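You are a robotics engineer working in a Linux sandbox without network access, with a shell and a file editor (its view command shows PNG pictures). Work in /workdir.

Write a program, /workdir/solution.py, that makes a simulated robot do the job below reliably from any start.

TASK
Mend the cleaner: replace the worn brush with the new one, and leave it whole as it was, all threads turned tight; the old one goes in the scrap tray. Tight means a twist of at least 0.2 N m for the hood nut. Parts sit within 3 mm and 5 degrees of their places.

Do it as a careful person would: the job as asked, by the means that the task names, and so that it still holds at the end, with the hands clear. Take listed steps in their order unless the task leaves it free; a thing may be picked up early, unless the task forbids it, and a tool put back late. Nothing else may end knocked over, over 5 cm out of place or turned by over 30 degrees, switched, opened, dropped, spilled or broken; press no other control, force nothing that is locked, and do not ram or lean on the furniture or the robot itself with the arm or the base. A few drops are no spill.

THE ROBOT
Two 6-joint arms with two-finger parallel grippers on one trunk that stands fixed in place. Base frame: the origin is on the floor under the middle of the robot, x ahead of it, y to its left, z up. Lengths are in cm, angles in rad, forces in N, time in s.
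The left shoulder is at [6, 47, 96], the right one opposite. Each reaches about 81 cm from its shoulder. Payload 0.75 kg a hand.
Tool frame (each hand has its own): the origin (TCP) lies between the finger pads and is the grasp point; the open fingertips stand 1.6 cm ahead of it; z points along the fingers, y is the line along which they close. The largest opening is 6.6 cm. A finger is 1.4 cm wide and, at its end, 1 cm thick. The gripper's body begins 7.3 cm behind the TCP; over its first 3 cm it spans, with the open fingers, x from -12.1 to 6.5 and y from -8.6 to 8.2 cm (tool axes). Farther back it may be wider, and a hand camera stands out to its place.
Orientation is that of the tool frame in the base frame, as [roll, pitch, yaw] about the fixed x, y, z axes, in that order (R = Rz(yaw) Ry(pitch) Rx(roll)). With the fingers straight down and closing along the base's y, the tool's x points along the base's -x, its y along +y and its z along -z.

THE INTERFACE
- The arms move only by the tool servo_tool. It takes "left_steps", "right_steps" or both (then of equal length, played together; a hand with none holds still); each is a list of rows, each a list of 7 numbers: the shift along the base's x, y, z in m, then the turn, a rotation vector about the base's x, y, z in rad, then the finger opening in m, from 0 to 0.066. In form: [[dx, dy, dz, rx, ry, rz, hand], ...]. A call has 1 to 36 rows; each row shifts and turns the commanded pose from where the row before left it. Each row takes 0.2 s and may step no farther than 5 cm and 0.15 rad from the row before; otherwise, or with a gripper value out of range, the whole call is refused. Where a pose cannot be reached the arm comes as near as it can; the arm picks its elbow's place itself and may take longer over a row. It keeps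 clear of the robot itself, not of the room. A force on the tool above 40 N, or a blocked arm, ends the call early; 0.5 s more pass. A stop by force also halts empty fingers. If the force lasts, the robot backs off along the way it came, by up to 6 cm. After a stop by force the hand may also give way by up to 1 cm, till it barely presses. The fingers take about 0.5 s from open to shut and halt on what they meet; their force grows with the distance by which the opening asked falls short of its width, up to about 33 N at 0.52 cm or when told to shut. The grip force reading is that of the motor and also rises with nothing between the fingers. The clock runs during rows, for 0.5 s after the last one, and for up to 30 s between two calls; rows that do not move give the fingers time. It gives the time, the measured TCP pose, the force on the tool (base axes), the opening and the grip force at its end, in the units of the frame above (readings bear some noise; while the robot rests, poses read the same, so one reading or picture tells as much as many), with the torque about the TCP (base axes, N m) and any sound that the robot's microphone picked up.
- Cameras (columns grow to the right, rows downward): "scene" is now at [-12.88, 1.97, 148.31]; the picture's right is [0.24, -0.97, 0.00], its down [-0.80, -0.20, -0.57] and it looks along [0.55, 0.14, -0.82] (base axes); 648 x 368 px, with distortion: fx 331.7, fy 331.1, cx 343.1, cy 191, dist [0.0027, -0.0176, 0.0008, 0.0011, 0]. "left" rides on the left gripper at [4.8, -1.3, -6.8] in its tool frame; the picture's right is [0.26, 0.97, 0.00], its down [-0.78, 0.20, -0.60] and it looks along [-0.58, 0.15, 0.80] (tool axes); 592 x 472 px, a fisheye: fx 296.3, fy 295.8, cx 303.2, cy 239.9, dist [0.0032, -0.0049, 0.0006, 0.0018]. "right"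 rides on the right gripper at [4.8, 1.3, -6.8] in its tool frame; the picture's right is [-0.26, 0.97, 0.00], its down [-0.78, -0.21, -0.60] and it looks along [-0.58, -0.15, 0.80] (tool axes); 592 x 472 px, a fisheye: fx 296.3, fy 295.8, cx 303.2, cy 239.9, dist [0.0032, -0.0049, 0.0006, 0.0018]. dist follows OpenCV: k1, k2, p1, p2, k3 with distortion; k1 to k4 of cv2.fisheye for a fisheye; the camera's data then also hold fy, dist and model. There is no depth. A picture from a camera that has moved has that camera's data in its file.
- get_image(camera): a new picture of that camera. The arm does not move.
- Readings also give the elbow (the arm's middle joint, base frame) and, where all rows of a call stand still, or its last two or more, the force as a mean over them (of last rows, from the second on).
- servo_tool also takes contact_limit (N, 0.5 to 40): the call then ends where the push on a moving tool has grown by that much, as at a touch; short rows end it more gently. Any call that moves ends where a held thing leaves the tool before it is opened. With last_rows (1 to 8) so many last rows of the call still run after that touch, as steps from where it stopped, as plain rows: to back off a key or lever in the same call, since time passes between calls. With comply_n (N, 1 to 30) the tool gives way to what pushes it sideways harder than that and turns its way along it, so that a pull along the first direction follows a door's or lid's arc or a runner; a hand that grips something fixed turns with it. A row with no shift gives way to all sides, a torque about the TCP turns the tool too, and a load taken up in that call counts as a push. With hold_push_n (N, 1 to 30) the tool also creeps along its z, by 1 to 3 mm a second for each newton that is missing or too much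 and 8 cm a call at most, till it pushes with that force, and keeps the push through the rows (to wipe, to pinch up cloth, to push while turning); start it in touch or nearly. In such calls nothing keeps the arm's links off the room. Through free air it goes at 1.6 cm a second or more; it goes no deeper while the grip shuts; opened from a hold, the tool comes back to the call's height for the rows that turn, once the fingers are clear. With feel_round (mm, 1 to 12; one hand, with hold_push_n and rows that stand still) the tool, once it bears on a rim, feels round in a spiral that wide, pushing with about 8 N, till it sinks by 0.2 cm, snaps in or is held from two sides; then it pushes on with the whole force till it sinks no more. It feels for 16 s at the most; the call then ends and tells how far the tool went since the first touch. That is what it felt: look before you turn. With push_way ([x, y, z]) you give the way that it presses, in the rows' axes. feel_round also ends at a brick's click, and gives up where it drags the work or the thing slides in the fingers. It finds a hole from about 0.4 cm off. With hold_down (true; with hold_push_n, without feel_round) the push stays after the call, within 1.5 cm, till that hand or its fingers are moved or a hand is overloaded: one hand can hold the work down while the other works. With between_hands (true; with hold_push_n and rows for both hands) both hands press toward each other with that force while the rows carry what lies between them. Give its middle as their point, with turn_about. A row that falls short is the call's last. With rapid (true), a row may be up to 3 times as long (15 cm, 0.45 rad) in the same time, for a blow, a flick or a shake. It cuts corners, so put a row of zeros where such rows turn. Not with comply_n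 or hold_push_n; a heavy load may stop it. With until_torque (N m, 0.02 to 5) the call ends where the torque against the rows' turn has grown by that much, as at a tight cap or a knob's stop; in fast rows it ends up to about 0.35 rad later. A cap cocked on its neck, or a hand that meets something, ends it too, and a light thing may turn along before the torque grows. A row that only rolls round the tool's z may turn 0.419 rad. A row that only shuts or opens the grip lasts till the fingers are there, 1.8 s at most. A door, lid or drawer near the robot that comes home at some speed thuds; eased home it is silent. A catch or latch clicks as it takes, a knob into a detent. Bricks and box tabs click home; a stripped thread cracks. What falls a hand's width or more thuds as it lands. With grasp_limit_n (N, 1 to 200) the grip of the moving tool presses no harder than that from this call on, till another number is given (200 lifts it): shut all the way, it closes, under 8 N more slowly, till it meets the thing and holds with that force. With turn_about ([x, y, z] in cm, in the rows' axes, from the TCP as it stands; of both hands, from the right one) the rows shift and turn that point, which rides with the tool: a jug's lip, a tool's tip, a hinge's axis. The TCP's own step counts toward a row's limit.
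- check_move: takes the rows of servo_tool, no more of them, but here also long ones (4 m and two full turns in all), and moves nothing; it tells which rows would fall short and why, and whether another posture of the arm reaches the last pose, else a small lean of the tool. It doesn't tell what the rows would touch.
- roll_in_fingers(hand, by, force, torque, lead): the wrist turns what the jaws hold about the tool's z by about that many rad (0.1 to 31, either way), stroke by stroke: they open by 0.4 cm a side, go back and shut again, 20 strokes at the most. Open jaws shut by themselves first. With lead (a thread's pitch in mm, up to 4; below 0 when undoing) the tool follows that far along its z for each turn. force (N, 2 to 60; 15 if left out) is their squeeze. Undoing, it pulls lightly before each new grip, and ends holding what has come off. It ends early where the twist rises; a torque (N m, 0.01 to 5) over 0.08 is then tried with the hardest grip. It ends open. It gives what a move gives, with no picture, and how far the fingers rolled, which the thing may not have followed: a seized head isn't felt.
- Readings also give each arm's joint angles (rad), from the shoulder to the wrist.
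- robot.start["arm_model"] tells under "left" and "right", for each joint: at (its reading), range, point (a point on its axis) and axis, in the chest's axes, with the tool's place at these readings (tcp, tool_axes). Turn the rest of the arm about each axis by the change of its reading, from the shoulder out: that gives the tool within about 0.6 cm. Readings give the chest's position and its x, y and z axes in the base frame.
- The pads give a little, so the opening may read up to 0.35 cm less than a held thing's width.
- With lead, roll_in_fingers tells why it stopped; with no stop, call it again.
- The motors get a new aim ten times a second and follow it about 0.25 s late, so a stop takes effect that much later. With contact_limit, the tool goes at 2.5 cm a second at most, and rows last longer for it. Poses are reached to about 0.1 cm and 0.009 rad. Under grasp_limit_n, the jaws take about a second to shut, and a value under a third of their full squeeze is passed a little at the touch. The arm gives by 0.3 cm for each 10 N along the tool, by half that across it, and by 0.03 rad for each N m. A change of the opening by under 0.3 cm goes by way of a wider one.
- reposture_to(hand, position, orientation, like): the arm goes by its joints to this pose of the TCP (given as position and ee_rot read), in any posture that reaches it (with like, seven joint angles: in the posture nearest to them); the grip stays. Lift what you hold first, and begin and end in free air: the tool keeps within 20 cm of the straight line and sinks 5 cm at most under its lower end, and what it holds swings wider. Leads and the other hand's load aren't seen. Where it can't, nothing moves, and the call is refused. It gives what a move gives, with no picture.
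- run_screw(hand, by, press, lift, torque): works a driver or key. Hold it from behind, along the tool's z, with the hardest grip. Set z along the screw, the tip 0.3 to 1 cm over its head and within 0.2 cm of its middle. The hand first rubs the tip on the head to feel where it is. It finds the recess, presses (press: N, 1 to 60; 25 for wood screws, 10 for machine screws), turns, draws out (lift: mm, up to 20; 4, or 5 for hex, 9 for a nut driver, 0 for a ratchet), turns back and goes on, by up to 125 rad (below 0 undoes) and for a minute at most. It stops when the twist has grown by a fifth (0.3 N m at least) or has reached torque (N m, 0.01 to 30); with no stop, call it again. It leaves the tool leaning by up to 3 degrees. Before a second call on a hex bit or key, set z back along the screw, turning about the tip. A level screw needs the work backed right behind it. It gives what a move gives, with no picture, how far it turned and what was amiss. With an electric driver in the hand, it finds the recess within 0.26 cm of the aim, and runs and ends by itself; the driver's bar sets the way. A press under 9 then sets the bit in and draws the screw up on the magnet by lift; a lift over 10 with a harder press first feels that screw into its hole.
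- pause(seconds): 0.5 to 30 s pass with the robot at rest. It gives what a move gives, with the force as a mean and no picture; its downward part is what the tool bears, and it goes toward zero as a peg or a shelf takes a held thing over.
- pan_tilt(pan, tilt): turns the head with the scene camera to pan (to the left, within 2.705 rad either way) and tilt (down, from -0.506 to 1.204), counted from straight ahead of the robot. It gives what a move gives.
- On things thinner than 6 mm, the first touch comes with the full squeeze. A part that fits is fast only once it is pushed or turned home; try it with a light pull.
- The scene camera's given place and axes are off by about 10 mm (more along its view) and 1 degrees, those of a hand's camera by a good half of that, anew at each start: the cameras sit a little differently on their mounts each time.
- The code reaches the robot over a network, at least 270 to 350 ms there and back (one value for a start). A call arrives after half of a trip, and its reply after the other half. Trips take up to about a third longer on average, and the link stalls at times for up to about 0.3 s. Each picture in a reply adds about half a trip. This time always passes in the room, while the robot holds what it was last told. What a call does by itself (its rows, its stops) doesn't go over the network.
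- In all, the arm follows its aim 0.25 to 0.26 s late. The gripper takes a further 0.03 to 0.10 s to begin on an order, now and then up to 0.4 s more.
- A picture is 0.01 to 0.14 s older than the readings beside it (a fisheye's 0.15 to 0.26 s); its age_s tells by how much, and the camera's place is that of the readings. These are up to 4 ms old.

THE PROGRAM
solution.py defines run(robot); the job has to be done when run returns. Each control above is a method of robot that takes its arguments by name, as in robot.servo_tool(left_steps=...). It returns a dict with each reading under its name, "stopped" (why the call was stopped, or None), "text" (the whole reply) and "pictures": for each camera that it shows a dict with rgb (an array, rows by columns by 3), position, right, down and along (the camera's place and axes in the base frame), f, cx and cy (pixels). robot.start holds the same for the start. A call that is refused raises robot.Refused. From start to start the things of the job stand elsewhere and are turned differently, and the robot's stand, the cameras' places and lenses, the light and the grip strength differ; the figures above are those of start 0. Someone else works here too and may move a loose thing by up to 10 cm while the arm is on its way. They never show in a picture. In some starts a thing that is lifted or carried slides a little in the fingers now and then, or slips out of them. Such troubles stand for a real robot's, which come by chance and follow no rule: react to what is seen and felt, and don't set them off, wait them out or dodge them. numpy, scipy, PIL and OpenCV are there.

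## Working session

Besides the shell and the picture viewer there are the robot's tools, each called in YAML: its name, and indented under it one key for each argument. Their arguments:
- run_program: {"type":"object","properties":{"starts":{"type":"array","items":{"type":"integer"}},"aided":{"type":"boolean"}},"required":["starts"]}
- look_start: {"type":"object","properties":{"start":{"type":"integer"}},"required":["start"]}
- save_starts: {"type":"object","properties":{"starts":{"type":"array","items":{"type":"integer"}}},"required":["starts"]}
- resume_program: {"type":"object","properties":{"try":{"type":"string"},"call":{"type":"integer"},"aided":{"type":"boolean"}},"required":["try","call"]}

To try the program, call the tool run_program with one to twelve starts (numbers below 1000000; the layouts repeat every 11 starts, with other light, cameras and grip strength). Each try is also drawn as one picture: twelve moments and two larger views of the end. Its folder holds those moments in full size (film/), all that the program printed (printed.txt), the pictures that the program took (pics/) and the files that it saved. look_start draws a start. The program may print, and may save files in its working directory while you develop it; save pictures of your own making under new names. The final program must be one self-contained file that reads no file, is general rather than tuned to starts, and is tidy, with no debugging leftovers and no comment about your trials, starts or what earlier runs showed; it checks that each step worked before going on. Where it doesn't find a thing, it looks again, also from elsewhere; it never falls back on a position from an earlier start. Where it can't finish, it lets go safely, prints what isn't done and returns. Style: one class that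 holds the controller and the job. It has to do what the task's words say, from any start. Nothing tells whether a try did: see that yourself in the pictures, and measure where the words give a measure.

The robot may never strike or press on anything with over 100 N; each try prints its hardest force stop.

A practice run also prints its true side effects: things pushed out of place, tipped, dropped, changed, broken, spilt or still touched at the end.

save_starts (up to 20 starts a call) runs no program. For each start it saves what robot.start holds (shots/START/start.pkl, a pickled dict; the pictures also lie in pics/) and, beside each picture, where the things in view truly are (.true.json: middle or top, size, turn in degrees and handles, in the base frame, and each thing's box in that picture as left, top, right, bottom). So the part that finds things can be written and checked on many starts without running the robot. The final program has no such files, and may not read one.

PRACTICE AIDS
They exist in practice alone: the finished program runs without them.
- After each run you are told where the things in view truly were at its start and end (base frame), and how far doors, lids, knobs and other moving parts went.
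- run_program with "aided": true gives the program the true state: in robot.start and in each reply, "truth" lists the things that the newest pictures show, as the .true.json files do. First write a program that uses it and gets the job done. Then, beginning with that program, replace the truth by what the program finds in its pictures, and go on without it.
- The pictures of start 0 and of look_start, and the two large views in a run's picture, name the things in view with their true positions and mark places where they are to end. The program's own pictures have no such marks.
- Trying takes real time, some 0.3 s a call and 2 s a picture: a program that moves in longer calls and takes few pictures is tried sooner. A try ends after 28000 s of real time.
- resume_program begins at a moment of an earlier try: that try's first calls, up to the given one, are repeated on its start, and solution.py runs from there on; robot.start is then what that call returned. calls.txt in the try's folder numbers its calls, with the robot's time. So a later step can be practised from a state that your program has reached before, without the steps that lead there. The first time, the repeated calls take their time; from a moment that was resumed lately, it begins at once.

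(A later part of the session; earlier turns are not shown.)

```bash
cd /workdir; sed -n 746,775p runs/030_start139/log.txt; cat dev/x_scen.py; for r in runs/030_*; do echo "== $r"; grep -E "MISHAP|SCEN|!!" $r/log.txt | cut -c1-170 | head -40; done
```

```text
    try: r=getattr(super(Dbg,s),name)(*a,**k)
           ~~~~~~~~~~~~~~~~~~~~~~~~~~^^^^^^^^
  File "/workdir/dev/mender.py", line 1174, in drag
    self.confirm(thing, self.look())
    ~~~~~~~~~~~~^^^^^^^^^^^^^^^^^^^^
  File "/workdir/dev/mender.py", line 1184, in confirm
    if not self.spot(thing, picture) or norm(between(before, thing.pose) * [1, 1, 1, 3, 3, 0]) > 1:
           ~~~~~~~~~^^^^^^^^^^^^^^^^
  File "/workdir/dev/dbg.py", line 68, in spot
    r=super().spot(thing,pic,far); s.say('spot',thing.kind,r,thing.place,'m=%.2f'%getattr(thing,'match',0),xyz(thing.pose,True)); overlay(s,pic,f"ov/{pic['n']:04d}.jpg"); return r
  File "/workdir/dev/mender.py", line 921, in spot
    for guess in self.guesses(thing, picture, far):
                 ~~~~~~~~~~~~^^^^^^^^^^^^^^^^^^^^^
  File "/workdir/dev/mender.py", line 915, in guesses
    for pose in self.search(picture, image, thing, grid(middle[:3, 3], reach, 0.3), attitudes)[:1 + 2 * thing.round]:
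                ~~~~~~~~~~~^^^^^^^^^^^^^^^^^^^^^^^^^^^^^^^^^^^^^^^^^^^^^^^^^^^^^^^^^^^^^^^^^^^
  File "/workdir/dev/dbg.py", line 78, in search
    t=time.process_time(); r=super().search(*a,**k); s.say('search',len(r),xyz(r[0]) if r else None,'%.1fs'%(time.process_time()-t)); return r
                             ~~~~~~~~~~~~~~^^^^^^^^
  File "/workdir/dev/mender.py", line 634, in search
    inner, outer = self.seen_at(picture, image, points - steps), self.seen_at(picture, image, points + steps)
                   ~~~~~~~~~~~~^^^^^^^^^^^^^^^^^^^^^^^^^^^^^^^^
  File "/workdir/dev/mender.py", line 616, in seen_at
    return sample(image, pixels.reshape(len(points), -1, 2), (np.nan,) * 3).reshape(pixels.shape[:-1] + image.shape[2:])
           ~~~~~~^^^^^^^^^^^^^^^^^^^^^^^^^^^^^^^^^^^^^^^^^^^^^^^^^^^^^^^^^^
  File "/workdir/dev/mender.py", line 74, in sample
    return cv2.remap(image, pixels[..., 0], pixels[..., 1], cv2.INTER_LINEAR, borderValue=outside)
           ~~~~~~~~~^^^^^^^^^^^^^^^^^^^^^^^^^^^^^^^^^^^^^^^^^^^^^^^^^^^^^^^^^^^^^^^^^^^^^^^^^^^^^^
cv2.error: OpenCV(4.12.0) /io/opencv/modules/imgproc/src/imgwarp.cpp:1703: error: (-215:Assertion failed) !_map1.empty() in function 'remap'

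from dbg import *
def release(m,t,pose,lean=0.0,height=None):
    hand=m.hand_for(pose)
    if lean: hand=frame(hand[:3,3],(lean,0,0))@frame(-hand[:3,3])@hand
    for h in np.arange(height or 0.5,12,0.5):
        g=m.within_reach(frame(UP*h)@hand)
        if m.room(g,t.width+1.6,m.obstacles(t))>0.4 and apply(g@t.pose,corners_of(t))[:,2].min()>0.2: break
    m.travel(frame(UP*3)@g); m.look(); m.settle(g,.2,.3); m.say('RELEASE',t.kind,xyz(m.world_pose(t)))
    m.set_fingers(t.width+1.6); m.note(t,None,m.world_pose(t)); m.rise()
def awkward(m,t,rng):
    obs=m.obstacles(t); edge=BENCH[m.free,1].max()
    for _ in range(150):
        a=rng.uniform(0,2*np.pi); d=rng.uniform(4,12)
        p=upright(t.pose[0,3]+d*np.cos(a),t.pose[1,3]+d*np.sin(a),0,yaw_of(t.pose)+rng.uniform(-.2,.2))
        own=placed(t.pieces[0],p); c=own['corners']
        if min(gap_between(own,o) for o in obs)<0.4 or c[:,1].max()>edge-2 or c[:,0].max()>27 or c[:,0].min()<-25 or m.foreign[KDTree(BENCH).query(c)[1]].any(): continue
        g=m.choose_grip(t,p)
        if g is None or (t is m.hood and g[2,3]>6): return p
def go(m):
    steps=m.steps()
    for s in steps[:7]: m.persist(*s[1:])
    rng=np.random.default_rng(int(abs(m.mount[0,3]*1e6)))
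    order=list(rng.permutation(['bridge','guard','hood','nut','brush']))
    for name in order:
        t={'nut':m.nuts[0],'brush':m.new_brush}.get(name) or getattr(m,name)
        m.say('== scenario',name)
        try:
            if t.round:
                p=t.pose.copy(); m.persist(m.pick,t)
                p=m.choose_turn(islice(m.parking_places(t),0,200,5))
                release(m,t,p,lean=-0.9 if name=='brush' else -1.0,height=2.0)
            else:
                p=awkward(m,t,rng)
                if p is None: m.say('SCEN none',name); continue
                m.persist(m.pick,t); release(m,t,p)
            n=m.robot.calls; m.persist(m.bring,t,m.park); m.say('SCEN ok',name,m.robot.calls-n); print('scen ok',name,m.robot.calls-n)
        except (RuntimeError,m.robot.Refused) as e:
            m.say('SCEN FAIL',name,e); print('scen FAIL',name,e); m.persist(m.recover)
    m.persist(m.withdraw)
== runs/030_start139
[ 200  466.4]     !! servo_tool stopped in row 8 (left hand): the held thing left the tool; the commanded pose is now the measured one ['heard: thud']
[ 200  468.7] MISHAP the guard left the fingers
[ 273  624.4] SCEN none hood
[ 298  692.5] MISHAP the brush has moved
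[ 333  789.5] MISHAP the fingers missed the brush
[ 357  848.4] SCEN ok brush 66
[ 388  921.6] MISHAP a pose is out of the arm's reach
    n=m.robot.calls; m.persist(m.bring,t,m.park); m.say('SCEN ok',name,m.robot.calls-n); print('scen ok',name,m.robot.calls-n)
== runs/030_start140
[ 222  496.4]   !! servo_tool stopped in row 11 (left hand): the held thing left the tool; the commanded pose is now the measured one []
[ 222  499.3] MISHAP the hood left the fingers
[ 268  594.7] SCEN none hood
[ 279  619.2] SCEN FAIL brush a pose is out of the arm's reach
[ 280  619.2]   !! servo_tool None ['heard: thud']
[ 281  623.9] MISHAP the brush left the fingers
[ 325  723.3] SCEN ok nut 23
[ 394  880.6] SCEN ok bridge 44
[ 419  933.8] MISHAP the hand has no room at the guard
[ 424  945.8] MISHAP the hand has no room at the guard
[ 429  957.5] MISHAP the hand has no room at the guard
[ 434  969.3] MISHAP the hand has no room at the guard
[ 439  981.6] SCEN FAIL guard the hand has no room at the guard
== runs/030_start141
[ 278  630.4] SCEN ok brush 25
[ 284  643.1] MISHAP the bridge has moved
[ 333  754.3] SCEN FAIL bridge the hand didn't get to its place
[ 335  758.2]   !! servo_tool None ['heard: thud']
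[ 336  766.2] MISHAP the bridge left the fingers
[ 387  877.2] SCEN ok hood 22
[ 426  968.8] SCEN ok nut 21
[ 426  968.8] SCEN none guard
== runs/030_start142
[  17   23.3]   !! servo_tool stopped in row 30 (left hand): the force on the tool passed its limit at 40 N (the readings are from after the stop); the commanded pose is 
[  17   33.3] MISHAP stopped in row 30 (left hand): the force on the tool passed its limit at 40 N (the readings are from after the stop); the commanded pose is now the m
[  30   46.0] MISHAP a pose is out of the arm's reach
[  43   60.8] MISHAP a pose is out of the arm's reach
[  56   74.8] MISHAP a pose is out of the arm's reach
== runs/030_start143
[ 233  543.8] SCEN none hood
[ 272  637.0] SCEN ok brush 22
[ 278  649.5] MISHAP the nut has moved
[ 322  751.7] SCEN ok nut 21
[ 322  751.7] SCEN none bridge
[ 375  881.6] SCEN ok guard 36
== runs/030_start144
[ 263  579.6] SCEN FAIL brush row 1 steps farther than a row can; nothing moved
[ 263  579.6] MISHAP a pose is out of the arm's reach
[ 263  579.6] MISHAP a pose is out of the arm's reach
[ 263  579.6] MISHAP a pose is out of the arm's reach
[ 263  579.6] MISHAP a pose is out of the arm's reach
    m.say('SCEN FAIL',name,e); print('scen FAIL',name,e); m.persist(m.recover)
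== runs/030_start145
[ 242  531.8] SCEN none hood
[ 242  531.8] SCEN none bridge
[ 303  660.5] SCEN ok guard 44
[ 314  686.2] SCEN FAIL brush a pose is out of the arm's reach
[ 315  686.2]   !! servo_tool None ['heard: thud']
[ 316  692.2] MISHAP the brush left the fingers
[ 360  793.6] SCEN ok nut 23
== runs/030_start146
[ 235  517.4] SCEN none hood
[ 316  710.8] SCEN ok guard 64
[ 355  812.5] SCEN ok nut 21
[ 379  861.9] SCEN FAIL brush row 1 steps farther than a row can; nothing moved
[ 379  861.9] MISHAP a pose is out of the arm's reach
[ 379  861.9] MISHAP a pose is out of the arm's reach
[ 379  861.9] MISHAP a pose is out of the arm's reach
[ 379  861.9] MISHAP a pose is out of the arm's reach
    m.say('SCEN FAIL',name,e); print('scen FAIL',name,e); m.persist(m.recover)
== runs/030_start147
[ 230  538.5]   !! servo_tool stopped in row 4 (left hand): the held thing left the tool; the commanded pose is now the measured one []
[ 230  540.1] MISHAP the bridge left the fingers
[ 299  708.5] SCEN ok brush 21
[ 337  806.3] SCEN ok nut 21
[ 396  950.3] SCEN ok bridge 42
[ 396  950.3] SCEN none hood
[ 442 1057.7] SCEN ok guard 26
== runs/030_start148
[ 285  645.2] MISHAP the bridge has moved
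[ 309  694.7] SCEN ok bridge 54
[ 327  737.1] SCEN FAIL hood a pose is out of the arm's reach
[ 330  744.8] MISHAP the hood left the fingers
[ 355  799.3]     !! servo_tool stopped in row 11 (left hand): the arm was blocked; the commanded pose is now the measured one []
[ 355  803.7] MISHAP stopped in row 11 (left hand): the arm was blocked; the commanded pose is now the measured one
[ 379  863.7] MISHAP the brush wasn't found
[ 403  925.0] MISHAP the brush wasn't found
[ 427  984.9] SCEN FAIL brush the brush wasn't found
[ 455 1055.1] MISHAP the nut wasn't found
[ 481 1121.8] MISHAP the nut wasn't found
[ 507 1189.4] MISHAP the nut wasn't found
[ 533 1258.0] MISHAP the nut wasn't found
[ 559 1328.1] SCEN FAIL nut the nut wasn't found
[ 561 1332.2] SCEN none guard
== runs/030_start149
[ 231  522.0] SCEN none hood
[ 231  522.0] SCEN none bridge
[ 271  619.2] SCEN ok nut 21
[ 271  619.2] SCEN none guard
[ 295  672.3] SCEN FAIL brush the hand didn't get to its place
[ 296  672.3] MISHAP row 1 steps farther than a row can; nothing moved
[ 297  672.3] MISHAP row 1 steps farther than a row can; nothing moved
[ 298  672.3] MISHAP row 1 steps farther than a row can; nothing moved
[ 299  672.3] MISHAP row 1 steps farther than a row can; nothing moved
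    m.say('SCEN FAIL',name,e); print('scen FAIL',name,e); m.persist(m.recover)
== runs/030_start159
[ 234  553.8] SCEN none hood
[ 274  652.5] SCEN ok nut 21
[ 291  691.2] !! servo_tool stopped in row 6 (left hand): the force on the tool passed its limit at 40 N (the readings are from after the stop) (hand on the robot's body)
[ 291  693.2] SCEN FAIL brush stopped in row 6 (left hand): the force on the tool passed its limit at 40 N (the readings are from after the stop) (hand on the robot's bod
[ 293  696.6]   !! servo_tool None ['heard: thud, thud']
[ 295  707.4] MISHAP the brush left the fingers
[ 303  721.9] MISHAP the bridge has moved
[ 366  884.6] SCEN ok bridge 21
[ 366  884.6] SCEN none guard
```

```bash
cd /workdir; dev/sl 030_start144 255 264 210; echo; dev/sl 030_start149 284 297 210; echo; dev/sl 030_start148 310 382 200
```

```text
[255 569.1] move 6 [-19.83 15.93 10.21 -179.23 51.21] err [0.09 0.06 1.02] F [0.7 0.8 2.2] gap 1.51
[256 569.1] look m=0.61 hand [-19.75 15.98 11.24 -179.25 50.69] corr [0. -0.01 0.01] 0.1deg held m=0.78 [0.33 0.01 5.02] [-0.14 0.21] at [-19.99 12.11 8.04 0.64 50.9 ]
[257 571.0] move 5 [-19.83 15.93 7.21 -179.23 51.21] err [0.23 0.19 3.9 ] F [0.3 -1.7 2.2] gap 1.51
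[258 572.7] move 5 [-19.83 15.93 7.21 -179.23 51.21] err [0.22 0.42 3.99] F [-0.4 -0.2 3.1] gap 1.51
[259 574.5] move 5 [-19.83 15.93 7.21 -179.23 51.21] err [0.43 0.46 3.77] F [-0.7 2.2 3.2] gap 1.51
[260 576.3] move 5 [-19.83 15.93 7.21 -179.23 51.21] err [0.86 0.65 3.57] F [-1.1 3.8 3. ] gap 1.51
[261 578.0] move 5 [-19.83 15.93 7.21 -179.23 51.21] err [1.19 0.72 3.33] F [-2.5 4.2 2.5] gap 1.51
[262 579.6] move 5 [-19.83 15.93 7.21 -179.23 51.21] err [1.9 1.1 3.27] F [-0.2 0.1 3.5] gap 1.51
[263 579.6] move 5 [-19.83 15.93 7.21 -179.23 51.21] err [1.9 1.1 3.27] F [-0.2 0.1 3.5] gap 1.51
[263 579.6] SCEN FAIL brush row 1 steps farther than a row can; nothing moved
[263 579.6] MISHAP a pose is out of the arm's reach
[263 579.6] MISHAP a pose is out of the arm's reach
[263 579.6] MISHAP a pose is out of the arm's reach
[263 579.6] MISHAP a pose is out of the arm's reach
[263 579.6] Traceback (most recent call last):

[284 654.1] move 37 [-15.62 14.93 19.06 -179.36 51.36] err [0.23 0.18 0.2 ] F [-1.7 3.6 -0.1] gap 1.43
[285 656.2] move 6 [-15.62 14.93 10.2 -179.36 51.36] err [-0.08 0.01 1.64] F [0.1 -1.9 5.9] gap 1.43
[286 656.2] look m=0.71 hand [-15.6 15.01 11.78 -179.22 50.56] corr [0.09 0.08 -0.05] 0.3deg held m=0.73 [0.53 0.04 5.03] [-0.43 -0.27] at [-16.05 11.15 8.55 0.44 50.28]
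[287 658.4] move 6 [-15.62 14.93 7.2 -179.36 51.36] err [0.08 0.41 4.32] F [0.7 -0.2 4.9] gap 1.43
[288 660.1] move 5 [-15.62 14.93 7.2 -179.36 51.36] err [-0.04 0.29 4.31] F [-1.3 2.2 5.1] gap 1.43
[289 661.8] move 5 [-15.62 14.93 7.2 -179.36 51.36] err [0.2 0.28 4.33] F [-1.9 3.3 4.8] gap 1.43
[290 663.5] move 5 [-15.62 14.93 7.2 -179.36 51.36] err [0.14 0.05 4.32] F [0.7 0.4 4.7] gap 1.43
[291 665.2] move 5 [-15.62 14.93 7.2 -179.36 51.36] err [0.11 0.1 4.32] F [0.8 -1.1 5.6] gap 1.43
[292 666.9] move 5 [-15.62 14.93 7.2 -179.36 51.36] err [0.37 0.57 4. ] F [1.2 -0.9 5.5] gap 1.43
[293 668.5] move 5 [-15.62 14.93 7.2 -179.36 51.36] err [0.52 0.95 3.53] F [1.1 -0.6 4.6] gap 1.43
[294 670.3] move 5 [-15.62 14.93 7.2 -179.36 51.36] err [0.75 1.56 3.15] F [0.1 -0.8 3.8] gap 1.42
[295 672.3] move 5 [-15.62 14.93 7.2 -179.36 51.36] err [1.5 2.45 2.49] F [1. 1. 3.8] gap 1.42
[295 672.3] SCEN FAIL brush the hand didn't get to its place
[296 672.3] push 9 [-14.11 17.38 19.47 -177.94 39.88] err [0. 0. -9.78] F [1. 1. 3.8] gap 1.42
[296 672.3] MISHAP row 1 steps farther than a row can; nothing moved
[297 672.3] push 9 [-14.11 17.38 19.47 -177.94 39.88] err [0. 0. -9.78] F [1. 1. 3.8] gap 1.42
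[297 672.3] MISHAP row 1 steps farther than a row can; nothing moved

[310 698.5] fingers 6.800000000000001 () 6.6 0.0 [0.41 10.99 15.99 179.92 0.26]
[310 698.5] > find hood
[311 702.4] move 11 [22.83 -1.14 16.06 -177.17 27.89] err [0.01 -0.03 0.01] F [-17. 4.7 -2.7] gap 6.6
[312 702.4] look m=0.50 hand [22.84 -1.17 16.07 -177.18 27.64] corr [0. 0. 0.] 0.0deg
[312 702.4] spot hood True bench m=0.96 [23.22 -1.89 0.05 92.73 0.19]
[313 706.9] move 11 [23.15 -0.96 15.98 -87.31 30.73] err [0.09 0.07 -0.11] F [6. -1.1 0.4] gap 6.6
[314 709.6] move 5 [23.18 -0.99 8.78 -87.29 28.84] err [-0.03 -0.04 0.25] F [-4.2 0.1 1.3] gap 6.6
[315 709.6] look m=0.76 hand [23.14 -0.91 8.9 -87.76 28.89] corr [-0. 0.12 -0.13] 0.3deg
[315 709.6] spot hood True bench m=0.90 [23.19 -1.67 -0. 92.45 0.1 ]
[316 712.6] move 3 [23.15 -0.78 8.13 -87.58 28.73] err [-0.09 0.07 -0.19] F [-14. 2.6 -2.1] gap 6.6
[317 715.0] move 4 [23.15 -0.78 5.47 -87.58 28.73] err [-0.04 0.04 -0.55] F [1.9 -0.8 -3.7] gap 6.6
[318 717.2] move 3 [23.15 -0.78 5.47 -87.58 28.73] err [-0.09 0.14 -0.54] F [6.2 -1.2 -1.4] gap 6.6
[319 719.4] move 3 [23.15 -0.78 5.47 -87.58 28.73] err [-0.03 0.05 -0.22] F [-13.1 3.1 -0.6] gap 6.6
[320 721.6] move 3 [23.15 -0.78 5.47 -87.58 28.73] err [0. 0.04 -0.2 ] F [10.9 -2.9 -2.3] gap 6.6
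[321 721.6] TRUE brush hood [(23.05, -1.7, 3.1, 92.0, 0)]
[321 723.6] fingers 0 (10,) 5.19 10.0 [23.18 -0.83 5.37 -87.53 29.06]
[322 727.8] push 12 [23.18 -0.86 19.94 -87.63 32.93] err [0. 0.01 -0.56] F [22.6 -4.4 1.2] gap 5.19
[323 727.8] look m=0.62 hand [23.15 -0.81 19.34 -87.33 32.45] corr [-0.03 0.04 -0.05] 0.2deg held m=0.92 [-1.94 0.01 5.16] [0.03 -28.96 0.08] at [23.38 -1.93 13.94 93.6 3.88]
[324 730.7] push 3 [23.15 -0.81 20.51 -87.36 33.16] err [0.11 -0.06 -0.26] F [16.8 -3.4 1.6] gap 5.19
[325 734.1] move 9 [19.52 -12.52 22.9 -72.43 64.26] err [-0.1 -0.01 -0.52] F [-14. 4.5 -3.6] gap 5.19
[326 737.1] move 7 [19.51 -12.47 11.61 -73.23 60.03] err [0.02 0.06 -0.19] F [0.9 -0.1 -0.7] gap 5.19
[327 737.1] look m=0.50 hand [19.52 -12.41 11.42 -95.58 59.83] corr [0. 0. 0.] 0.0deg held m=0.95 [-1.93 -0. 5.16] [0.14 -28.81 0.03] at [20.93 -15.66 7.19 95.03 32.02]
[327 737.1] SCEN FAIL hood a pose is out of the arm's reach
[328 741.4] push 10 [19.54 -12.46 22.9 -72.31 63.99] err [0.22 -0.03 -0.82] F [7. -2.7 -3.2] gap 5.19
[328 741.4] == scenario brush
[328 741.4] > pick brush
[329 742.6] fingers 3.1 () 5.16 32.3 [19.74 -12.52 22.19 -72.18 63.54]
[329 742.6] > find brush
[330 744.8] push 3 [19.74 -12.54 23.1 -71.95 64.85] err [0.14 -0.1 -0.52] F [-1.4 0.5 -2.2] gap 5.16
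[330 744.8] MISHAP the hood left the fingers
[331 744.8] TRUE brush hood [(20.22, -14.71, 21.3, 95.0, 37)]
[332 747.0] fingers 3.1 () 5.16 32.0 [19.86 -12.7 22.72 -71.99 64.67]
[332 747.0] > pick brush
[333 748.0] fingers 3.1 () 5.16 32.4 [19.86 -12.7 22.72 -71.99 64.67]
[333 748.0] > find brush
[334 748.0] TRUE brush hood [(13.79, 8.98, 13.5, 0.0, 29)]
[334 753.2] move 18 [13.42 9.23 16.2 -180. 0. ] err [-0.01 -0.08 -0.29] F [15.3 -5.8 -0.2] gap 5.16
[335 753.2] look m=0.72 hand [13.38 8.99 16.04 179.83 0.38] corr [-0.03 -0.16 0.13] 0.5deg
[335 753.2] try brush bench m=0.02 [13.42 9.23 -0.03 0.04 0.12]
[335 753.2] search 0 None 0.0s
[335 753.2] search 0 None 0.0s
[335 753.2] spot brush False bench m=0.02 [13.42 9.23 -0.03 0.04 0.12]
[336 753.2] look m=0.72 hand [13.38 8.98 16.04 179.8 0.41] corr [-0.01 -0.01 0. ] 0.0deg
[336 753.2] try guard bench m=0.04 [17.16 15. -0.01 -0.31 0.03]
[336 753.2] search 0 None 0.0s
[336 753.2] spot guard False bench m=0.04 [18.09 15. -0.01 0.26 0.03]
[336 753.2] try bridge bench m=0.23 [-0.07 10.6 0.05 6.86 0.02]
[336 753.2] search 0 None 0.0s
[336 753.2] spot bridge False bench m=0.23 [0.02 11.04 0.05 -0.12 0.01]
[336 753.2] try nut bench m=0.08 [20.67 8.76 0.01 0. 0.03]
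[336 753.2] search 0 None 0.0s
[336 753.2] spot nut False bench m=0.08 [20.81 8.86 0.01 0. 0.03]
[336 753.2] try nut bench m=0.03 [25.97 8.9 0. 90. 0.03]
[336 753.2] search 0 None 0.0s
[336 753.2] spot nut False bench m=0.03 [25.97 8.9 0. 90. 0.03]
[336 753.2] try tray bench m=0.50 [-17.98 7.03 -0.33 -89.96 0.53]
[336 753.2] search 0 None 0.0s
[336 753.2] spot tray True bench m=0.50 [-17.98 7.03 -0.33 -89.96 0.53]
[336 753.2] search 0 None 0.0s
[336 753.2] spot brush False None m=0.00 [13.42 9.23 -0.03 0.04 0.12]
[336 753.2] > scene_view
[337 753.2] TRUE brush hood [(20.58, 9.12, 19.6, 2.0, 31)]
[337 758.1] move 6 [19.96 9.07 22. -179.94 3.81] err [0.14 -0.02 0.19] F [-12. 2.8 -5.4] gap 5.16
[338 758.1] fitc m=0.83 [-51.28 42.04 74. ]
[338 758.1] spot guard True bench m=0.94 [18.09 15.21 -0.01 0.12 0.04]
[338 758.1] spot bridge True bench m=0.92 [0.06 11.1 0.05 -0.36 0.02]
[338 758.1] try nut bench m=0.71 [20.73 8.95 0.01 0. 0.03]
[338 758.1] search 1 [20.81 8.86 0.01 0. 0.03] 0.0s
[338 758.1] try nut bench m=0.71 [20.73 8.95 0.01 0. 0.03]
[338 758.1] spot nut True bench m=0.71 [20.73 8.95 0.01 0. 0.03]
[338 758.1] spot nut True bench m=0.81 [25.81 9.1 0. 90. 0.04]
[338 758.1] spot tray True bench m=0.91 [-17.95 6.92 -0.37 -89.63 0.59]
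[338 758.1] search 2 [12. 10. 0. 0.04 0. ] 0.1s
[338 758.1] try brush bench m=0.47 [11.97 9.97 0. 0.04 0.01]
[338 758.1] try brush bench m=0.66 [13.71 9.13 -0.01 0.04 0.01]
[338 758.1] spot brush True bench m=0.66 [13.71 9.13 -0.01 0.04 0.01]
[339 758.1] TRUE brush hood [(14.21, 9.12, 13.6, 0.0, 29)]
[339 762.5] move 6 [13.71 9.13 16.2 180. 0. ] err [0.09 -0.07 -0.08] F [0.3 1.2 -2.5] gap 5.16
[340 762.5] look m=0.64 hand [13.81 9.07 16.11 -179.72 0.14] corr [0.02 0.01 -0.01] 0.1deg
[340 762.5] try brush bench m=0.02 [13.71 9.13 -0.01 0.04 0.01]
[340 762.5] search 0 None 0.0s
[340 762.5] search 0 None 0.0s
[340 762.5] spot brush False bench m=0.02 [13.71 9.13 -0.01 0.04 0.01]
[341 762.5] TRUE brush hood [(4.38, 1.98, 18.3, -20.0, 31)]
[341 766.3] move 7 [3.96 2.08 20.6 158.69 4.3 ] err [-0.05 0.04 0.29] F [-16.1 10.5 -5.9] gap 5.16
[342 766.3] look m=0.14 hand [3.91 2.12 20.89 158.74 4.24] corr [0. 0. 0.] 0.0deg
[342 766.3] spot guard True bench m=0.96 [17.97 14.8 -0.05 0.28 0.06]
[342 766.3] try bridge bench m=0.16 [0.04 10.88 0.04 -0.34 0.02]
[342 766.3] search 1 [0.06 10.8 0.05 -0.36 0.02] 0.0s
[342 766.3] try bridge bench m=0.16 [0.04 10.88 0.05 -0.31 0.02]
[342 766.3] spot bridge False bench m=0.16 [0.06 11.1 0.05 -0.36 0.02]
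[342 766.3] try nut bench m=0.50 [20.73 8.95 0.01 0. 0.03]
[342 766.3] search 0 None 0.0s
[342 766.3] spot nut True bench m=0.50 [20.73 8.95 0.01 0. 0.03]
[342 766.3] try nut bench m=0.50 [25.81 9.1 0. 90. 0.04]
[342 766.3] search 0 None 0.0s
[342 766.3] spot nut True bench m=0.50 [25.81 9.1 0. 90. 0.04]
[342 766.3] try tray bench m=0.50 [-17.95 6.92 -0.37 -89.63 0.59]
[342 766.3] search 0 None 0.0s
[342 766.3] spot tray True bench m=0.50 [-17.95 6.92 -0.37 -89.63 0.59]
[342 766.3] search 0 None 0.0s
[342 766.3] spot brush False None m=0.00 [13.71 9.13 -0.01 0.04 0.01]
[343 766.3] TRUE brush hood [(-11.67, 7.71, 17.9, -39.0, 29)]
[343 771.1] move 8 [-12.03 7.98 20.6 142.03 0.28] err [-0.06 -0.05 -0.13] F [0.9 -1. -1.8] gap 5.16
[344 771.1] look m=0.00 hand [-12.1 7.93 20.47 141.79 0.38] corr [0. 0. 0.] 0.0deg
[344 771.1] try guard bench m=0.50 [17.97 14.8 -0.05 0.28 0.06]
[344 771.1] search 0 None 0.0s
[344 771.1] spot guard True bench m=0.50 [17.97 14.8 -0.05 0.28 0.06]
[344 771.1] try bridge bench m=0.02 [0.06 11.1 0.05 -0.36 0.02]
[344 771.1] search 0 None 0.1s
[344 771.1] spot bridge False bench m=0.02 [0.06 11.1 0.05 -0.36 0.02]
[344 771.1] try nut bench m=0.50 [20.73 8.95 0.01 0. 0.03]
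[344 771.1] search 0 None 0.0s
[344 771.1] spot nut True bench m=0.50 [20.73 8.95 0.01 0. 0.03]
[344 771.1] try nut bench m=0.50 [25.81 9.1 0. 90. 0.04]
[344 771.1] search 0 None 0.0s
[344 771.1] spot nut True bench m=0.50 [25.81 9.1 0. 90. 0.04]
[344 771.1] try tray bench m=0.40 [-18.04 6.92 -0.36 -89.93 0.59]
[344 771.1] search 1 [-18.25 6.47 -0.37 -89.63 0.59] 0.0s
[344 771.1] try tray bench m=0.44 [-18.31 6.63 -0.39 -90.15 0.59]
[344 771.1] spot tray False bench m=0.44 [-17.95 6.92 -0.37 -89.63 0.59]
[344 771.1] search 0 None 0.1s
[344 771.1] spot brush False None m=0.00 [13.71 9.13 -0.01 0.04 0.01]
[345 771.1] TRUE brush hood [(18.31, 8.13, 18.1, -5.0, 30)]
[345 777.2] move 13 [17.97 8.04 20.6 173.94 2.27] err [-0.06 0.06 0.04] F [-15.6 4.7 -7.2] gap 5.16
[346 777.2] look m=0.50 hand [17.91 8.1 20.64 174.2 1.95] corr [0. 0. 0.] 0.0deg
[346 777.2] try guard bench m=0.01 [17.97 14.8 -0.05 0.28 0.06]
[346 777.2] search 0 None 0.0s
[346 777.2] spot guard False bench m=0.01 [17.97 14.8 -0.05 0.28 0.06]
[346 777.2] try bridge bench m=0.50 [0.06 11.1 0.05 -0.36 0.02]
[346 777.2] search 0 None 0.0s
[346 777.2] spot bridge True bench m=0.50 [0.06 11.1 0.05 -0.36 0.02]
[346 777.2] try nut bench m=0.03 [20.73 8.95 0.01 0. 0.03]
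[346 777.2] search 0 None 0.0s
[346 777.2] spot nut False bench m=0.03 [20.73 8.95 0.01 0. 0.03]
[346 777.2] try nut bench m=0.20 [25.95 9.17 0. 90. 0.03]
[346 777.2] search 1 [26.11 8.8 0. 90. 0.04] 0.0s
[346 777.2] try nut bench m=0.38 [26.12 8.67 0. 90. 0.03]
[346 777.2] spot nut False bench m=0.38 [25.81 9.1 0. 90. 0.04]
[346 777.2] try tray bench m=0.50 [-17.95 6.92 -0.37 -89.63 0.59]
[346 777.2] search 0 None 0.0s
[346 777.2] spot tray True bench m=0.50 [-17.95 6.92 -0.37 -89.63 0.59]
[346 777.2] search 0 None 0.0s
[346 777.2] spot brush False None m=0.00 [13.71 9.13 -0.01 0.04 0.01]
[347 777.2] TRUE brush hood [(-0.28, 5.52, 17.8, -128.0, 28)]
[347 783.4] move 16 [-0.1 6.02 20.6 52.17 0.78] err [0.1 -0.1 -0.11] F [14.2 -8.8 1.5] gap 5.16
[348 783.4] look m=0.35 hand [0. 5.92 20.49 52.15 1.12] corr [0. 0. 0.] 0.0deg
[348 783.4] try guard bench m=0.50 [17.97 14.8 -0.05 0.28 0.06]
[348 783.4] search 0 None 0.0s
[348 783.4] spot guard True bench m=0.50 [17.97 14.8 -0.05 0.28 0.06]
[348 783.4] try bridge bench m=0.42 [0.08 10.86 0.08 -0.72 0.01]
[348 783.4] search 2 [-0.24 12.6 0.05 16.82 0.02] 0.0s
[348 783.4] try bridge bench m=0.23 [-0.33 12.89 0.03 20.82 0.04]
[348 783.4] spot bridge False bench m=0.42 [0.06 11.1 0.05 -0.36 0.02]
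[348 783.4] spot nut True bench m=0.95 [20.84 8.65 0. 0.01 0.03]
[348 783.4] try nut bench m=0.50 [25.83 9.11 0. 90. 0.04]
[348 783.4] search 0 None 0.0s
[348 783.4] spot nut True bench m=0.50 [25.83 9.11 0. 90. 0.04]
[348 783.4] spot tray True bench m=0.91 [-18.41 6.54 -0.37 -88.85 0.58]
[348 783.4] search 1 [13.6 8.8 0. 0.04 0. ] 0.1s
[348 783.4] try brush bench m=0.69 [13.42 9.02 -0.03 0.04 0.04]
[348 783.4] spot brush True bench m=0.69 [13.42 9.02 -0.03 0.04 0.04]
[349 783.4] TRUE brush hood [(13.86, 9.19, 13.8, 0.0, 29)]
[349 789.3] move 14 [13.42 9.02 16.2 -180. 0. ] err [-0.01 0.2 0.09] F [-1.2 0.7 -2.3] gap 5.16
[350 789.3] look m=0.72 hand [13.4 9.2 16.29 180. 0.14] corr [-0.01 -0.02 0. ] 0.0deg
[350 789.3] try brush bench m=0.02 [13.42 9.02 -0.03 0.04 0.04]
[350 789.3] search 0 None 0.0s
[350 789.3] search 0 None 0.0s
[350 789.3] spot brush False bench m=0.02 [13.42 9.02 -0.03 0.04 0.04]
[351 789.3] TRUE brush hood [(0.92, 1.63, 18.7, 63.0, 59)]
[351 794.5] move 14 [-0.01 0.21 20.58 -125.7 7.88] err [-0.23 -0.09 0.16] F [9.8 -7. 1.2] gap 5.17
[352 794.5] look m=0.23 hand [-0.25 0.12 20.75 -125.97 7.96] corr [0. 0. 0.] 0.0deg
[352 794.5] try guard bench m=0.04 [18.02 14.32 -0.06 5.19 0.06]
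[352 794.5] search 0 None 0.0s
[352 794.5] spot guard False bench m=0.04 [17.97 14.8 -0.05 0.28 0.06]
[352 794.5] try bridge bench m=0.14 [-0.05 11.19 0.05 -0.64 0.02]
[352 794.5] search 1 [-0.24 11.1 0.05 -0.36 0.02] 0.0s
[352 794.5] try bridge bench m=0.14 [-0.05 11.19 0.05 -0.63 0.02]
[352 794.5] spot bridge False bench m=0.14 [0.06 11.1 0.05 -0.36 0.02]
[352 794.5] try nut bench m=0.50 [20.84 8.65 0. 0.01 0.03]
[352 794.5] search 0 None 0.0s
[352 794.5] spot nut True bench m=0.50 [20.84 8.65 0. 0.01 0.03]
[352 794.5] try nut bench m=0.50 [25.83 9.11 0. 90. 0.04]
[352 794.5] search 0 None 0.0s
[352 794.5] spot nut True bench m=0.50 [25.83 9.11 0. 90. 0.04]
[352 794.5] try tray bench m=0.71 [-18.42 6.53 -0.34 -90.23 0.59]
[352 794.5] search 1 [-18.56 7.14 -0.37 -88.85 0.58] 0.0s
[352 794.5] spot tray True bench m=0.92 [-18.41 6.94 -0.32 -90.24 0.61]
[352 794.5] search 0 None 0.1s
[352 794.5] spot brush False None m=0.00 [13.42 9.02 -0.03 0.04 0.04]
[353 794.5] TRUE brush hood [(-12.59, 1.7, 19.2, 50.0, 63)]
[353 799.3] move 7 [-13.98 0.17 20.59 -139.32 6.71] err [-0.13 0.19 0.5 ] F [-3.9 5.5 0.3] gap 5.16
[354 799.3] look m=0.22 hand [-14.1 0.37 21.09 -139.36 6.94] corr [0. 0. 0.] 0.0deg
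[354 799.3] try guard bench m=0.22 [17.89 14.73 -0.06 -0.69 0.07]
[354 799.3] search 0 None 0.0s
[354 799.3] spot guard False bench m=0.22 [17.97 14.8 -0.05 0.28 0.06]
[354 799.3] try bridge bench m=0.01 [0.06 11.1 0.05 -0.36 0.02]
[354 799.3] search 0 None 0.0s
[354 799.3] spot bridge False bench m=0.01 [0.06 11.1 0.05 -0.36 0.02]
[354 799.3] try nut bench m=0.50 [20.84 8.65 0. 0.01 0.03]
[354 799.3] search 0 None 0.0s
[354 799.3] spot nut True bench m=0.50 [20.84 8.65 0. 0.01 0.03]
[354 799.3] try nut bench m=0.50 [25.83 9.11 0. 90. 0.04]
[354 799.3] search 0 None 0.0s
[354 799.3] spot nut True bench m=0.50 [25.83 9.11 0. 90. 0.04]
[354 799.3] try tray bench m=0.44 [-18.27 6.9 -0.29 -89.85 0.62]
[354 799.3] search 1 [-18.41 7.24 -0.32 -90.24 0.61] 0.0s
[354 799.3] try tray bench m=0.47 [-18.29 7.3 -0.39 -90.3 0.57]
[354 799.3] spot tray True bench m=0.47 [-18.29 7.3 -0.39 -90.3 0.57]
[354 799.3] search 0 None 0.0s
[354 799.3] spot brush False None m=0.00 [13.42 9.02 -0.03 0.04 0.04]
[355 799.3] !! servo_tool stopped in row 11 (left hand): the arm was blocked; the commanded pose is now the measured one []
[355 799.3] TRUE brush hood [(-3.25, 0.42, 17.2, 57.0, 51)]
[355 803.7] move 12 [13.91 2.3 20.56 -112.65 12.58] err [-18.08 -3.21 -1.01] F [-15.1 12.4 -4.7] gap 5.19
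[355 803.7] MISHAP stopped in row 11 (left hand): the arm was blocked; the commanded pose is now the measured one
[356 803.7] TRUE brush hood [(-3.32, 0.35, 17.4, 57.0, 51)]
[357 805.9] fingers 3.1 () 5.19 32.8 [-4.24 -1.02 19.81 -127.04 10.37]
[357 805.9] > pick brush
[358 807.0] fingers 3.1 () 5.19 33.3 [-4.24 -1.02 19.81 -127.04 10.37]
[358 807.0] > find brush
[359 807.0] look m=0.01 hand [-4.24 -1.02 19.81 -127.04 10.37] corr [0. 0. 0.] 0.0deg
[359 807.0] try guard bench m=0.14 [17.97 14.78 -0.06 -0.69 0.07]
[359 807.0] search 0 None 0.0s
[359 807.0] spot guard False bench m=0.14 [17.97 14.8 -0.05 0.28 0.06]
[359 807.0] try bridge bench m=0.01 [0.06 11.1 0.05 -0.36 0.02]
[359 807.0] search 0 None 0.0s
[359 807.0] spot bridge False bench m=0.01 [0.06 11.1 0.05 -0.36 0.02]
[359 807.0] try nut bench m=0.50 [20.84 8.65 0. 0.01 0.03]
[359 807.0] search 0 None 0.0s
[359 807.0] spot nut True bench m=0.50 [20.84 8.65 0. 0.01 0.03]
[359 807.0] try nut bench m=0.50 [25.83 9.11 0. 90. 0.04]
[359 807.0] search 0 None 0.0s
[359 807.0] spot nut True bench m=0.50 [25.83 9.11 0. 90. 0.04]
[359 807.0] spot tray True bench m=0.79 [-18.36 7.44 -0.45 -90.25 0.57]
[359 807.0] search 1 [14. 8.8 0. 0.04 0. ] 0.1s
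[359 807.0] try brush bench m=0.64 [14.22 8.64 0. 0.04 0.02]
[359 807.0] spot brush False None m=0.64 [13.42 9.02 -0.03 0.04 0.04]
[359 807.0] > scene_view
[360 807.0] TRUE brush hood [(20.36, 8.91, 18.5, 1.0, 23)]
[360 813.8] move 17 [19.96 9.07 22. -179.94 3.81] err [-0.04 -0.16 -0.66] F [9.4 -2.9 -0.6] gap 5.17
[361 813.8] fitc m=0.82 [-51.35 42.04 73.98]
[361 813.8] spot guard True bench m=0.96 [18.14 15.2 -0.05 0.24 0.1 ]
[361 813.8] spot bridge True bench m=0.95 [0.06 11.11 0.05 -0.35 0.05]
[361 813.8] try nut bench m=0.74 [20.78 8.92 0. 0.02 0.03]
[361 813.8] search 1 [20.84 8.95 0. 0.01 0.03] 0.0s
[361 813.8] spot nut True bench m=0.76 [20.74 8.94 0. 0.02 0.03]
[361 813.8] spot nut True bench m=0.81 [25.81 9.12 -0. 90. 0.05]
[361 813.8] spot tray True bench m=0.91 [-17.94 6.87 -0.49 -89.78 0.63]
[361 813.8] search 2 [12. 10. 0. 0.04 0. ] 0.0s
[361 813.8] try brush bench m=0.34 [11.93 9.99 0. 0.04 0.01]
[361 813.8] try brush bench m=0.70 [13.65 9.16 -0.01 0.04 0.01]
[361 813.8] spot brush True bench m=0.70 [13.65 9.16 -0.01 0.04 0.01]
[362 813.8] TRUE brush hood [(13.93, 9.26, 13.4, 0.0, 20)]
[362 818.0] move 6 [13.65 9.16 16.2 -180. 0. ] err [-0.18 0.02 -0.03] F [-6.7 1.7 -4.5] gap 5.17
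[363 818.0] TRUE brush hood [(13.86, 9.19, 13.4, 0.0, 20)]
[363 818.0] look m=0.72 hand [13.47 9.16 16.17 179.93 0.17] corr [-0. -0.01 0. ] 0.1deg
[363 818.0] try brush bench m=0.02 [13.65 9.16 -0.01 0.04 0.01]
[363 818.0] search 0 None 0.0s
[363 818.0] search 0 None 0.0s
[363 818.0] spot brush False bench m=0.02 [13.65 9.16 -0.01 0.04 0.01]
[364 818.0] TRUE brush hood [(4.24, 1.98, 17.7, -20.0, 23)]
[364 821.8] move 7 [3.96 2.08 20.6 158.59 4.31] err [-0.15 0.11 -0.09] F [-0.9 0.1 -2. ] gap 5.17
[365 821.8] look m=0.12 hand [3.82 2.19 20.51 158.54 4.18] corr [0. 0. 0.] 0.0deg
[365 821.8] spot guard True bench m=0.95 [18.06 14.8 -0.09 0.32 0.13]
[365 821.8] try bridge bench m=0.10 [0.1 10.88 0.04 -0.15 0.04]
[365 821.8] search 1 [0.21 11.11 0.05 -0.35 0.05] 0.0s
[365 821.8] try bridge bench m=0.10 [0.1 10.88 0.04 -0.14 0.04]
[365 821.8] spot bridge False bench m=0.10 [0.06 11.11 0.05 -0.35 0.05]
[365 821.8] try nut bench m=0.50 [20.74 8.94 0. 0.02 0.03]
[365 821.8] search 0 None 0.0s
[365 821.8] spot nut True bench m=0.50 [20.74 8.94 0. 0.02 0.03]
[365 821.8] try nut bench m=0.50 [25.81 9.12 -0. 90. 0.05]
[365 821.8] search 0 None 0.0s
[365 821.8] spot nut True bench m=0.50 [25.81 9.12 -0. 90. 0.05]
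[365 821.8] try tray bench m=0.50 [-17.94 6.87 -0.49 -89.78 0.63]
[365 821.8] search 0 None 0.0s
[365 821.8] spot tray True bench m=0.50 [-17.94 6.87 -0.49 -89.78 0.63]
[365 821.8] search 0 None 0.0s
[365 821.8] spot brush False None m=0.00 [13.65 9.16 -0.01 0.04 0.01]
[366 821.8] TRUE brush hood [(-11.53, 7.71, 17.8, -38.0, 20)]
[366 826.6] move 8 [-12.03 7.98 20.6 141.93 0.28] err [0.06 -0.12 0. ] F [5.5 -5.5 0.4] gap 5.17
[367 826.6] look m=0.01 hand [-11.97 7.86 20.6 141.77 0.18] corr [0. 0. 0.] 0.0deg
[367 826.6] try guard bench m=0.50 [18.06 14.8 -0.09 0.32 0.13]
[367 826.6] search 0 None 0.0s
[367 826.6] spot guard True bench m=0.50 [18.06 14.8 -0.09 0.32 0.13]
[367 826.6] try bridge bench m=0.02 [0.06 11.11 0.05 -0.35 0.05]
[367 826.6] search 0 None 0.0s
[367 826.6] spot bridge False bench m=0.02 [0.06 11.11 0.05 -0.35 0.05]
[367 826.6] try nut bench m=0.50 [20.74 8.94 0. 0.02 0.03]
[367 826.6] search 0 None 0.0s
[367 826.6] spot nut True bench m=0.50 [20.74 8.94 0. 0.02 0.03]
[367 826.6] try nut bench m=0.50 [25.81 9.12 -0. 90. 0.05]
[367 826.6] search 0 None 0.0s
[367 826.6] spot nut True bench m=0.50 [25.81 9.12 -0. 90. 0.05]
[367 826.6] try tray bench m=0.40 [-18.13 6.81 -0.48 -90.13 0.63]
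[367 826.6] search 1 [-18.24 6.27 -0.49 -89.78 0.63] 0.0s
[367 826.6] try tray bench m=0.40 [-18.13 6.53 -0.48 -90.16 0.63]
[367 826.6] spot tray False bench m=0.40 [-17.94 6.87 -0.49 -89.78 0.63]
[367 826.6] search 0 None 0.0s
[367 826.6] spot brush False None m=0.00 [13.65 9.16 -0.01 0.04 0.01]
[368 826.6] TRUE brush hood [(18.46, 8.27, 17.8, -5.0, 21)]
[368 832.1] move 12 [17.97 8.04 20.6 173.83 2.27] err [0.09 0.22 -0. ] F [-15.3 4.6 -7.4] gap 5.17
[369 832.1] TRUE brush hood [(18.38, 8.2, 17.9, -5.0, 21)]
[369 832.1] look m=0.50 hand [18.06 8.26 20.6 174.18 1.95] corr [0. 0. 0.] 0.0deg
[369 832.1] try guard bench m=0.01 [18.06 14.8 -0.09 0.32 0.13]
[369 832.1] search 0 None 0.0s
[369 832.1] spot guard False bench m=0.01 [18.06 14.8 -0.09 0.32 0.13]
[369 832.1] try bridge bench m=0.50 [0.06 11.11 0.05 -0.35 0.05]
[369 832.1] search 0 None 0.0s
[369 832.1] spot bridge True bench m=0.50 [0.06 11.11 0.05 -0.35 0.05]
[369 832.1] try nut bench m=0.03 [20.74 8.94 0. 0.02 0.03]
[369 832.1] search 0 None 0.0s
[369 832.1] spot nut False bench m=0.03 [20.74 8.94 0. 0.02 0.03]
[369 832.1] try nut bench m=0.04 [26.1 8.74 0. 90. 0.05]
[369 832.1] search 0 None 0.0s
[369 832.1] spot nut False bench m=0.04 [25.81 9.12 -0. 90. 0.05]
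[369 832.1] try tray bench m=0.50 [-17.94 6.87 -0.49 -89.78 0.63]
[369 832.1] search 0 None 0.0s
[369 832.1] spot tray True bench m=0.50 [-17.94 6.87 -0.49 -89.78 0.63]
[369 832.1] search 0 None 0.0s
[369 832.1] spot brush False None m=0.00 [13.65 9.16 -0.01 0.04 0.01]
[370 832.1] TRUE brush hood [(-0.35, 5.73, 17.7, -128.0, 20)]
[370 838.2] move 16 [-0.1 6.02 20.6 52.07 0.78] err [-0.04 0.05 -0.11] F [4.8 -2.6 -1.4] gap 5.17
[371 838.2] look m=0.28 hand [-0.14 6.07 20.49 51.96 0.58] corr [0. 0. 0.] 0.0deg
[371 838.2] try guard bench m=0.50 [18.06 14.8 -0.09 0.32 0.13]
[371 838.2] search 0 None 0.0s
[371 838.2] spot guard True bench m=0.50 [18.06 14.8 -0.09 0.32 0.13]
[371 838.2] try bridge bench m=0.34 [-0.06 10.96 0.07 -0.34 0.03]
[371 838.2] search 2 [-0.24 12.61 0.05 16.84 0.05] 0.0s
[371 838.2] try bridge bench m=0.24 [-0.18 12.25 0.05 13. 0.05]
[371 838.2] spot bridge False bench m=0.34 [0.06 11.11 0.05 -0.35 0.05]
[371 838.2] spot nut True bench m=0.96 [20.65 8.62 -0.01 0.02 0.04]
[371 838.2] try nut bench m=0.50 [25.81 9.12 -0. 90. 0.05]
[371 838.2] search 0 None 0.0s
[371 838.2] spot nut True bench m=0.50 [25.81 9.12 -0. 90. 0.05]
[371 838.2] try tray bench m=0.44 [-18.12 6.63 -0.48 -89.58 0.64]
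[371 838.2] search 1 [-18.54 6.87 -0.49 -89.78 0.63] 0.1s
[371 838.2] spot tray True bench m=0.91 [-18.64 6.63 -0.47 -89.73 0.66]
[371 838.2] search 1 [14. 10.8 0. 0.04 0. ] 0.1s
[371 838.2] try brush bench m=0.22 [13.73 10.98 0. 0.04 0.02]
[371 838.2] spot brush False None m=0.22 [13.65 9.16 -0.01 0.04 0.01]
[372 838.2] TRUE brush hood [(0.35, 0.21, 17.8, 56.0, 16)]
[372 845.1] move 17 [-0.01 0.21 20.58 -125.8 7.88] err [0.13 -0.21 0.13] F [6.8 -4.6 -0.1] gap 5.17
[373 845.1] look m=0.05 hand [0.12 0. 20.71 -125.75 7.25] corr [0. 0. 0.] 0.0deg
[373 845.1] try guard bench m=0.10 [18.93 14.77 -0.09 -0.89 0.13]
[373 845.1] search 0 None 0.0s
[373 845.1] spot guard False bench m=0.10 [18.06 14.8 -0.09 0.32 0.13]
[373 845.1] try bridge bench m=0.45 [0.03 10.82 0.04 -0.68 0.04]
[373 845.1] search 1 [-0.24 11.11 0.05 -0.35 0.05] 0.0s
[373 845.1] try bridge bench m=0.29 [-0. 10.93 0.03 -1.17 0.04]
[373 845.1] spot bridge False bench m=0.45 [0.06 11.11 0.05 -0.35 0.05]
[373 845.1] try nut bench m=0.50 [20.65 8.62 -0.01 0.02 0.04]
[373 845.1] search 0 None 0.0s
[373 845.1] spot nut True bench m=0.50 [20.65 8.62 -0.01 0.02 0.04]
[373 845.1] try nut bench m=0.50 [25.81 9.12 -0. 90. 0.05]
[373 845.1] search 0 None 0.0s
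[373 845.1] spot nut True bench m=0.50 [25.81 9.12 -0. 90. 0.05]
[373 845.1] spot tray True bench m=0.96 [-18.44 6.95 -0.38 -90.36 0.73]
[373 845.1] search 0 None 0.0s
[373 845.1] spot brush False None m=0.00 [13.65 9.16 -0.01 0.04 0.01]
[374 845.1] TRUE brush hood [(-13.93, 0.35, 17.9, 42.0, 17)]
[374 850.0] move 7 [-13.98 0.17 20.59 -139.42 6.71] err [-0.31 0.05 0.19] F [-5.5 6.5 -3.7] gap 5.17
[375 850.0] look m=0.22 hand [-14.28 0.22 20.77 -139.55 6.39] corr [0. 0. 0.] 0.0deg
[375 850.0] try guard bench m=0.24 [18.02 14.66 -0.11 -0.32 0.15]
[375 850.0] search 1 [19.86 14.8 -0.09 0.32 0.13] 0.0s
[375 850.0] try guard bench m=0.27 [19.85 14.63 -0.1 -0.57 0.13]
[375 850.0] spot guard False bench m=0.27 [18.06 14.8 -0.09 0.32 0.13]
[375 850.0] try bridge bench m=0.06 [0.17 10.6 0.05 -5.61 0.05]
[375 850.0] search 0 None 0.0s
[375 850.0] spot bridge False bench m=0.06 [0.06 11.11 0.05 -0.35 0.05]
[375 850.0] try nut bench m=0.50 [20.65 8.62 -0.01 0.02 0.04]
[375 850.0] search 0 None 0.0s
[375 850.0] spot nut True bench m=0.50 [20.65 8.62 -0.01 0.02 0.04]
[375 850.0] try nut bench m=0.50 [25.81 9.12 -0. 90. 0.05]
[375 850.0] search 0 None 0.0s
[375 850.0] spot nut True bench m=0.50 [25.81 9.12 -0. 90. 0.05]
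[375 850.0] try tray bench m=0.33 [-18.36 6.95 -0.38 -90.05 0.72]
[375 850.0] search 0 None 0.0s
[375 850.0] spot tray False bench m=0.33 [-18.44 6.95 -0.38 -90.36 0.73]
[375 850.0] search 0 None 0.0s
[375 850.0] spot brush False None m=0.00 [13.65 9.16 -0.01 0.04 0.01]
[376 850.0] TRUE brush hood [(14.21, 2.33, 17.5, 70.0, 15)]
[376 855.9] move 12 [13.91 2.3 20.56 -112.75 12.58] err [0.03 0.1 -0.2 ] F [15.9 -6.2 1.4] gap 5.17
[377 855.9] look m=0.86 hand [13.89 2.47 20.08 -112.64 11.32] corr [-0.05 0.08 -0.27] 0.5deg
[377 855.9] try guard bench m=0.03 [18.4 14.27 -0.09 0.07 0.12]
[377 855.9] search 0 None 0.0s
[377 855.9] spot guard False bench m=0.03 [18.06 14.8 -0.09 0.32 0.13]
[377 855.9] spot bridge True bench m=0.91 [0.02 11.05 0.07 -0.73 0.05]
[377 855.9] try nut bench m=0.03 [21.37 8.55 -0.01 0.02 0.04]
[377 855.9] search 0 None 0.0s
[377 855.9] spot nut False bench m=0.03 [20.65 8.62 -0.01 0.02 0.04]
[377 855.9] try nut bench m=0.45 [25.33 8.72 -0. 90. 0.05]
[377 855.9] search 0 None 0.0s
[377 855.9] spot nut True bench m=0.45 [25.33 8.72 -0. 90. 0.05]
[377 855.9] spot tray True bench m=0.91 [-18.63 7.12 -0.37 -90.24 0.75]
[377 855.9] search 0 None 0.1s
[377 855.9] spot brush False None m=0.00 [13.65 9.16 -0.01 0.04 0.01]
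[378 855.9] TRUE brush hood [(-4.45, 2.33, 17.8, 147.0, 19)]
[378 863.7] move 22 [-4.07 2.11 20.6 -32.69 1.48] err [0.02 0.1 -0.17] F [2. -0.8 -1.6] gap 5.17
[379 863.7] look m=0.01 hand [-4.04 2.21 20.43 -32.79 1.54] corr [0. 0. 0.] 0.0deg
[379 863.7] spot guard True bench m=0.92 [17.86 14.88 -0.1 -0.35 0.14]
[379 863.7] spot bridge True bench m=0.78 [0.01 11.04 0.03 -0.51 0.09]
[379 863.7] try nut bench m=0.50 [20.65 8.62 -0.01 0.02 0.04]
[379 863.7] search 0 None 0.0s
[379 863.7] spot nut True bench m=0.50 [20.65 8.62 -0.01 0.02 0.04]
[379 863.7] try nut bench m=0.50 [25.33 8.72 -0. 90. 0.05]
[379 863.7] search 0 None 0.0s
[379 863.7] spot nut True bench m=0.50 [25.33 8.72 -0. 90. 0.05]
[379 863.7] try tray bench m=0.24 [-18.28 7.11 -0.37 -92.01 0.75]
[379 863.7] search 0 None 0.1s
[379 863.7] spot tray False bench m=0.24 [-18.63 7.12 -0.37 -90.24 0.75]
[379 863.7] search 0 None 0.0s
[379 863.7] spot brush False None m=0.00 [13.65 9.16 -0.01 0.04 0.01]
[379 863.7] MISHAP the brush wasn't found
[380 863.7] TRUE brush hood [(-4.6, 2.19, 17.5, 147.0, 19)]
[381 867.6] fingers 3.1 () 5.17 33.1 [-4.22 2.1 20.15 -32.92 1.99]
[381 867.6] > pick brush
[382 868.6] fingers 3.1 () 5.17 33.1 [-4.22 2.14 20.08 -32.92 1.87]
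[382 868.6] > find brush
```

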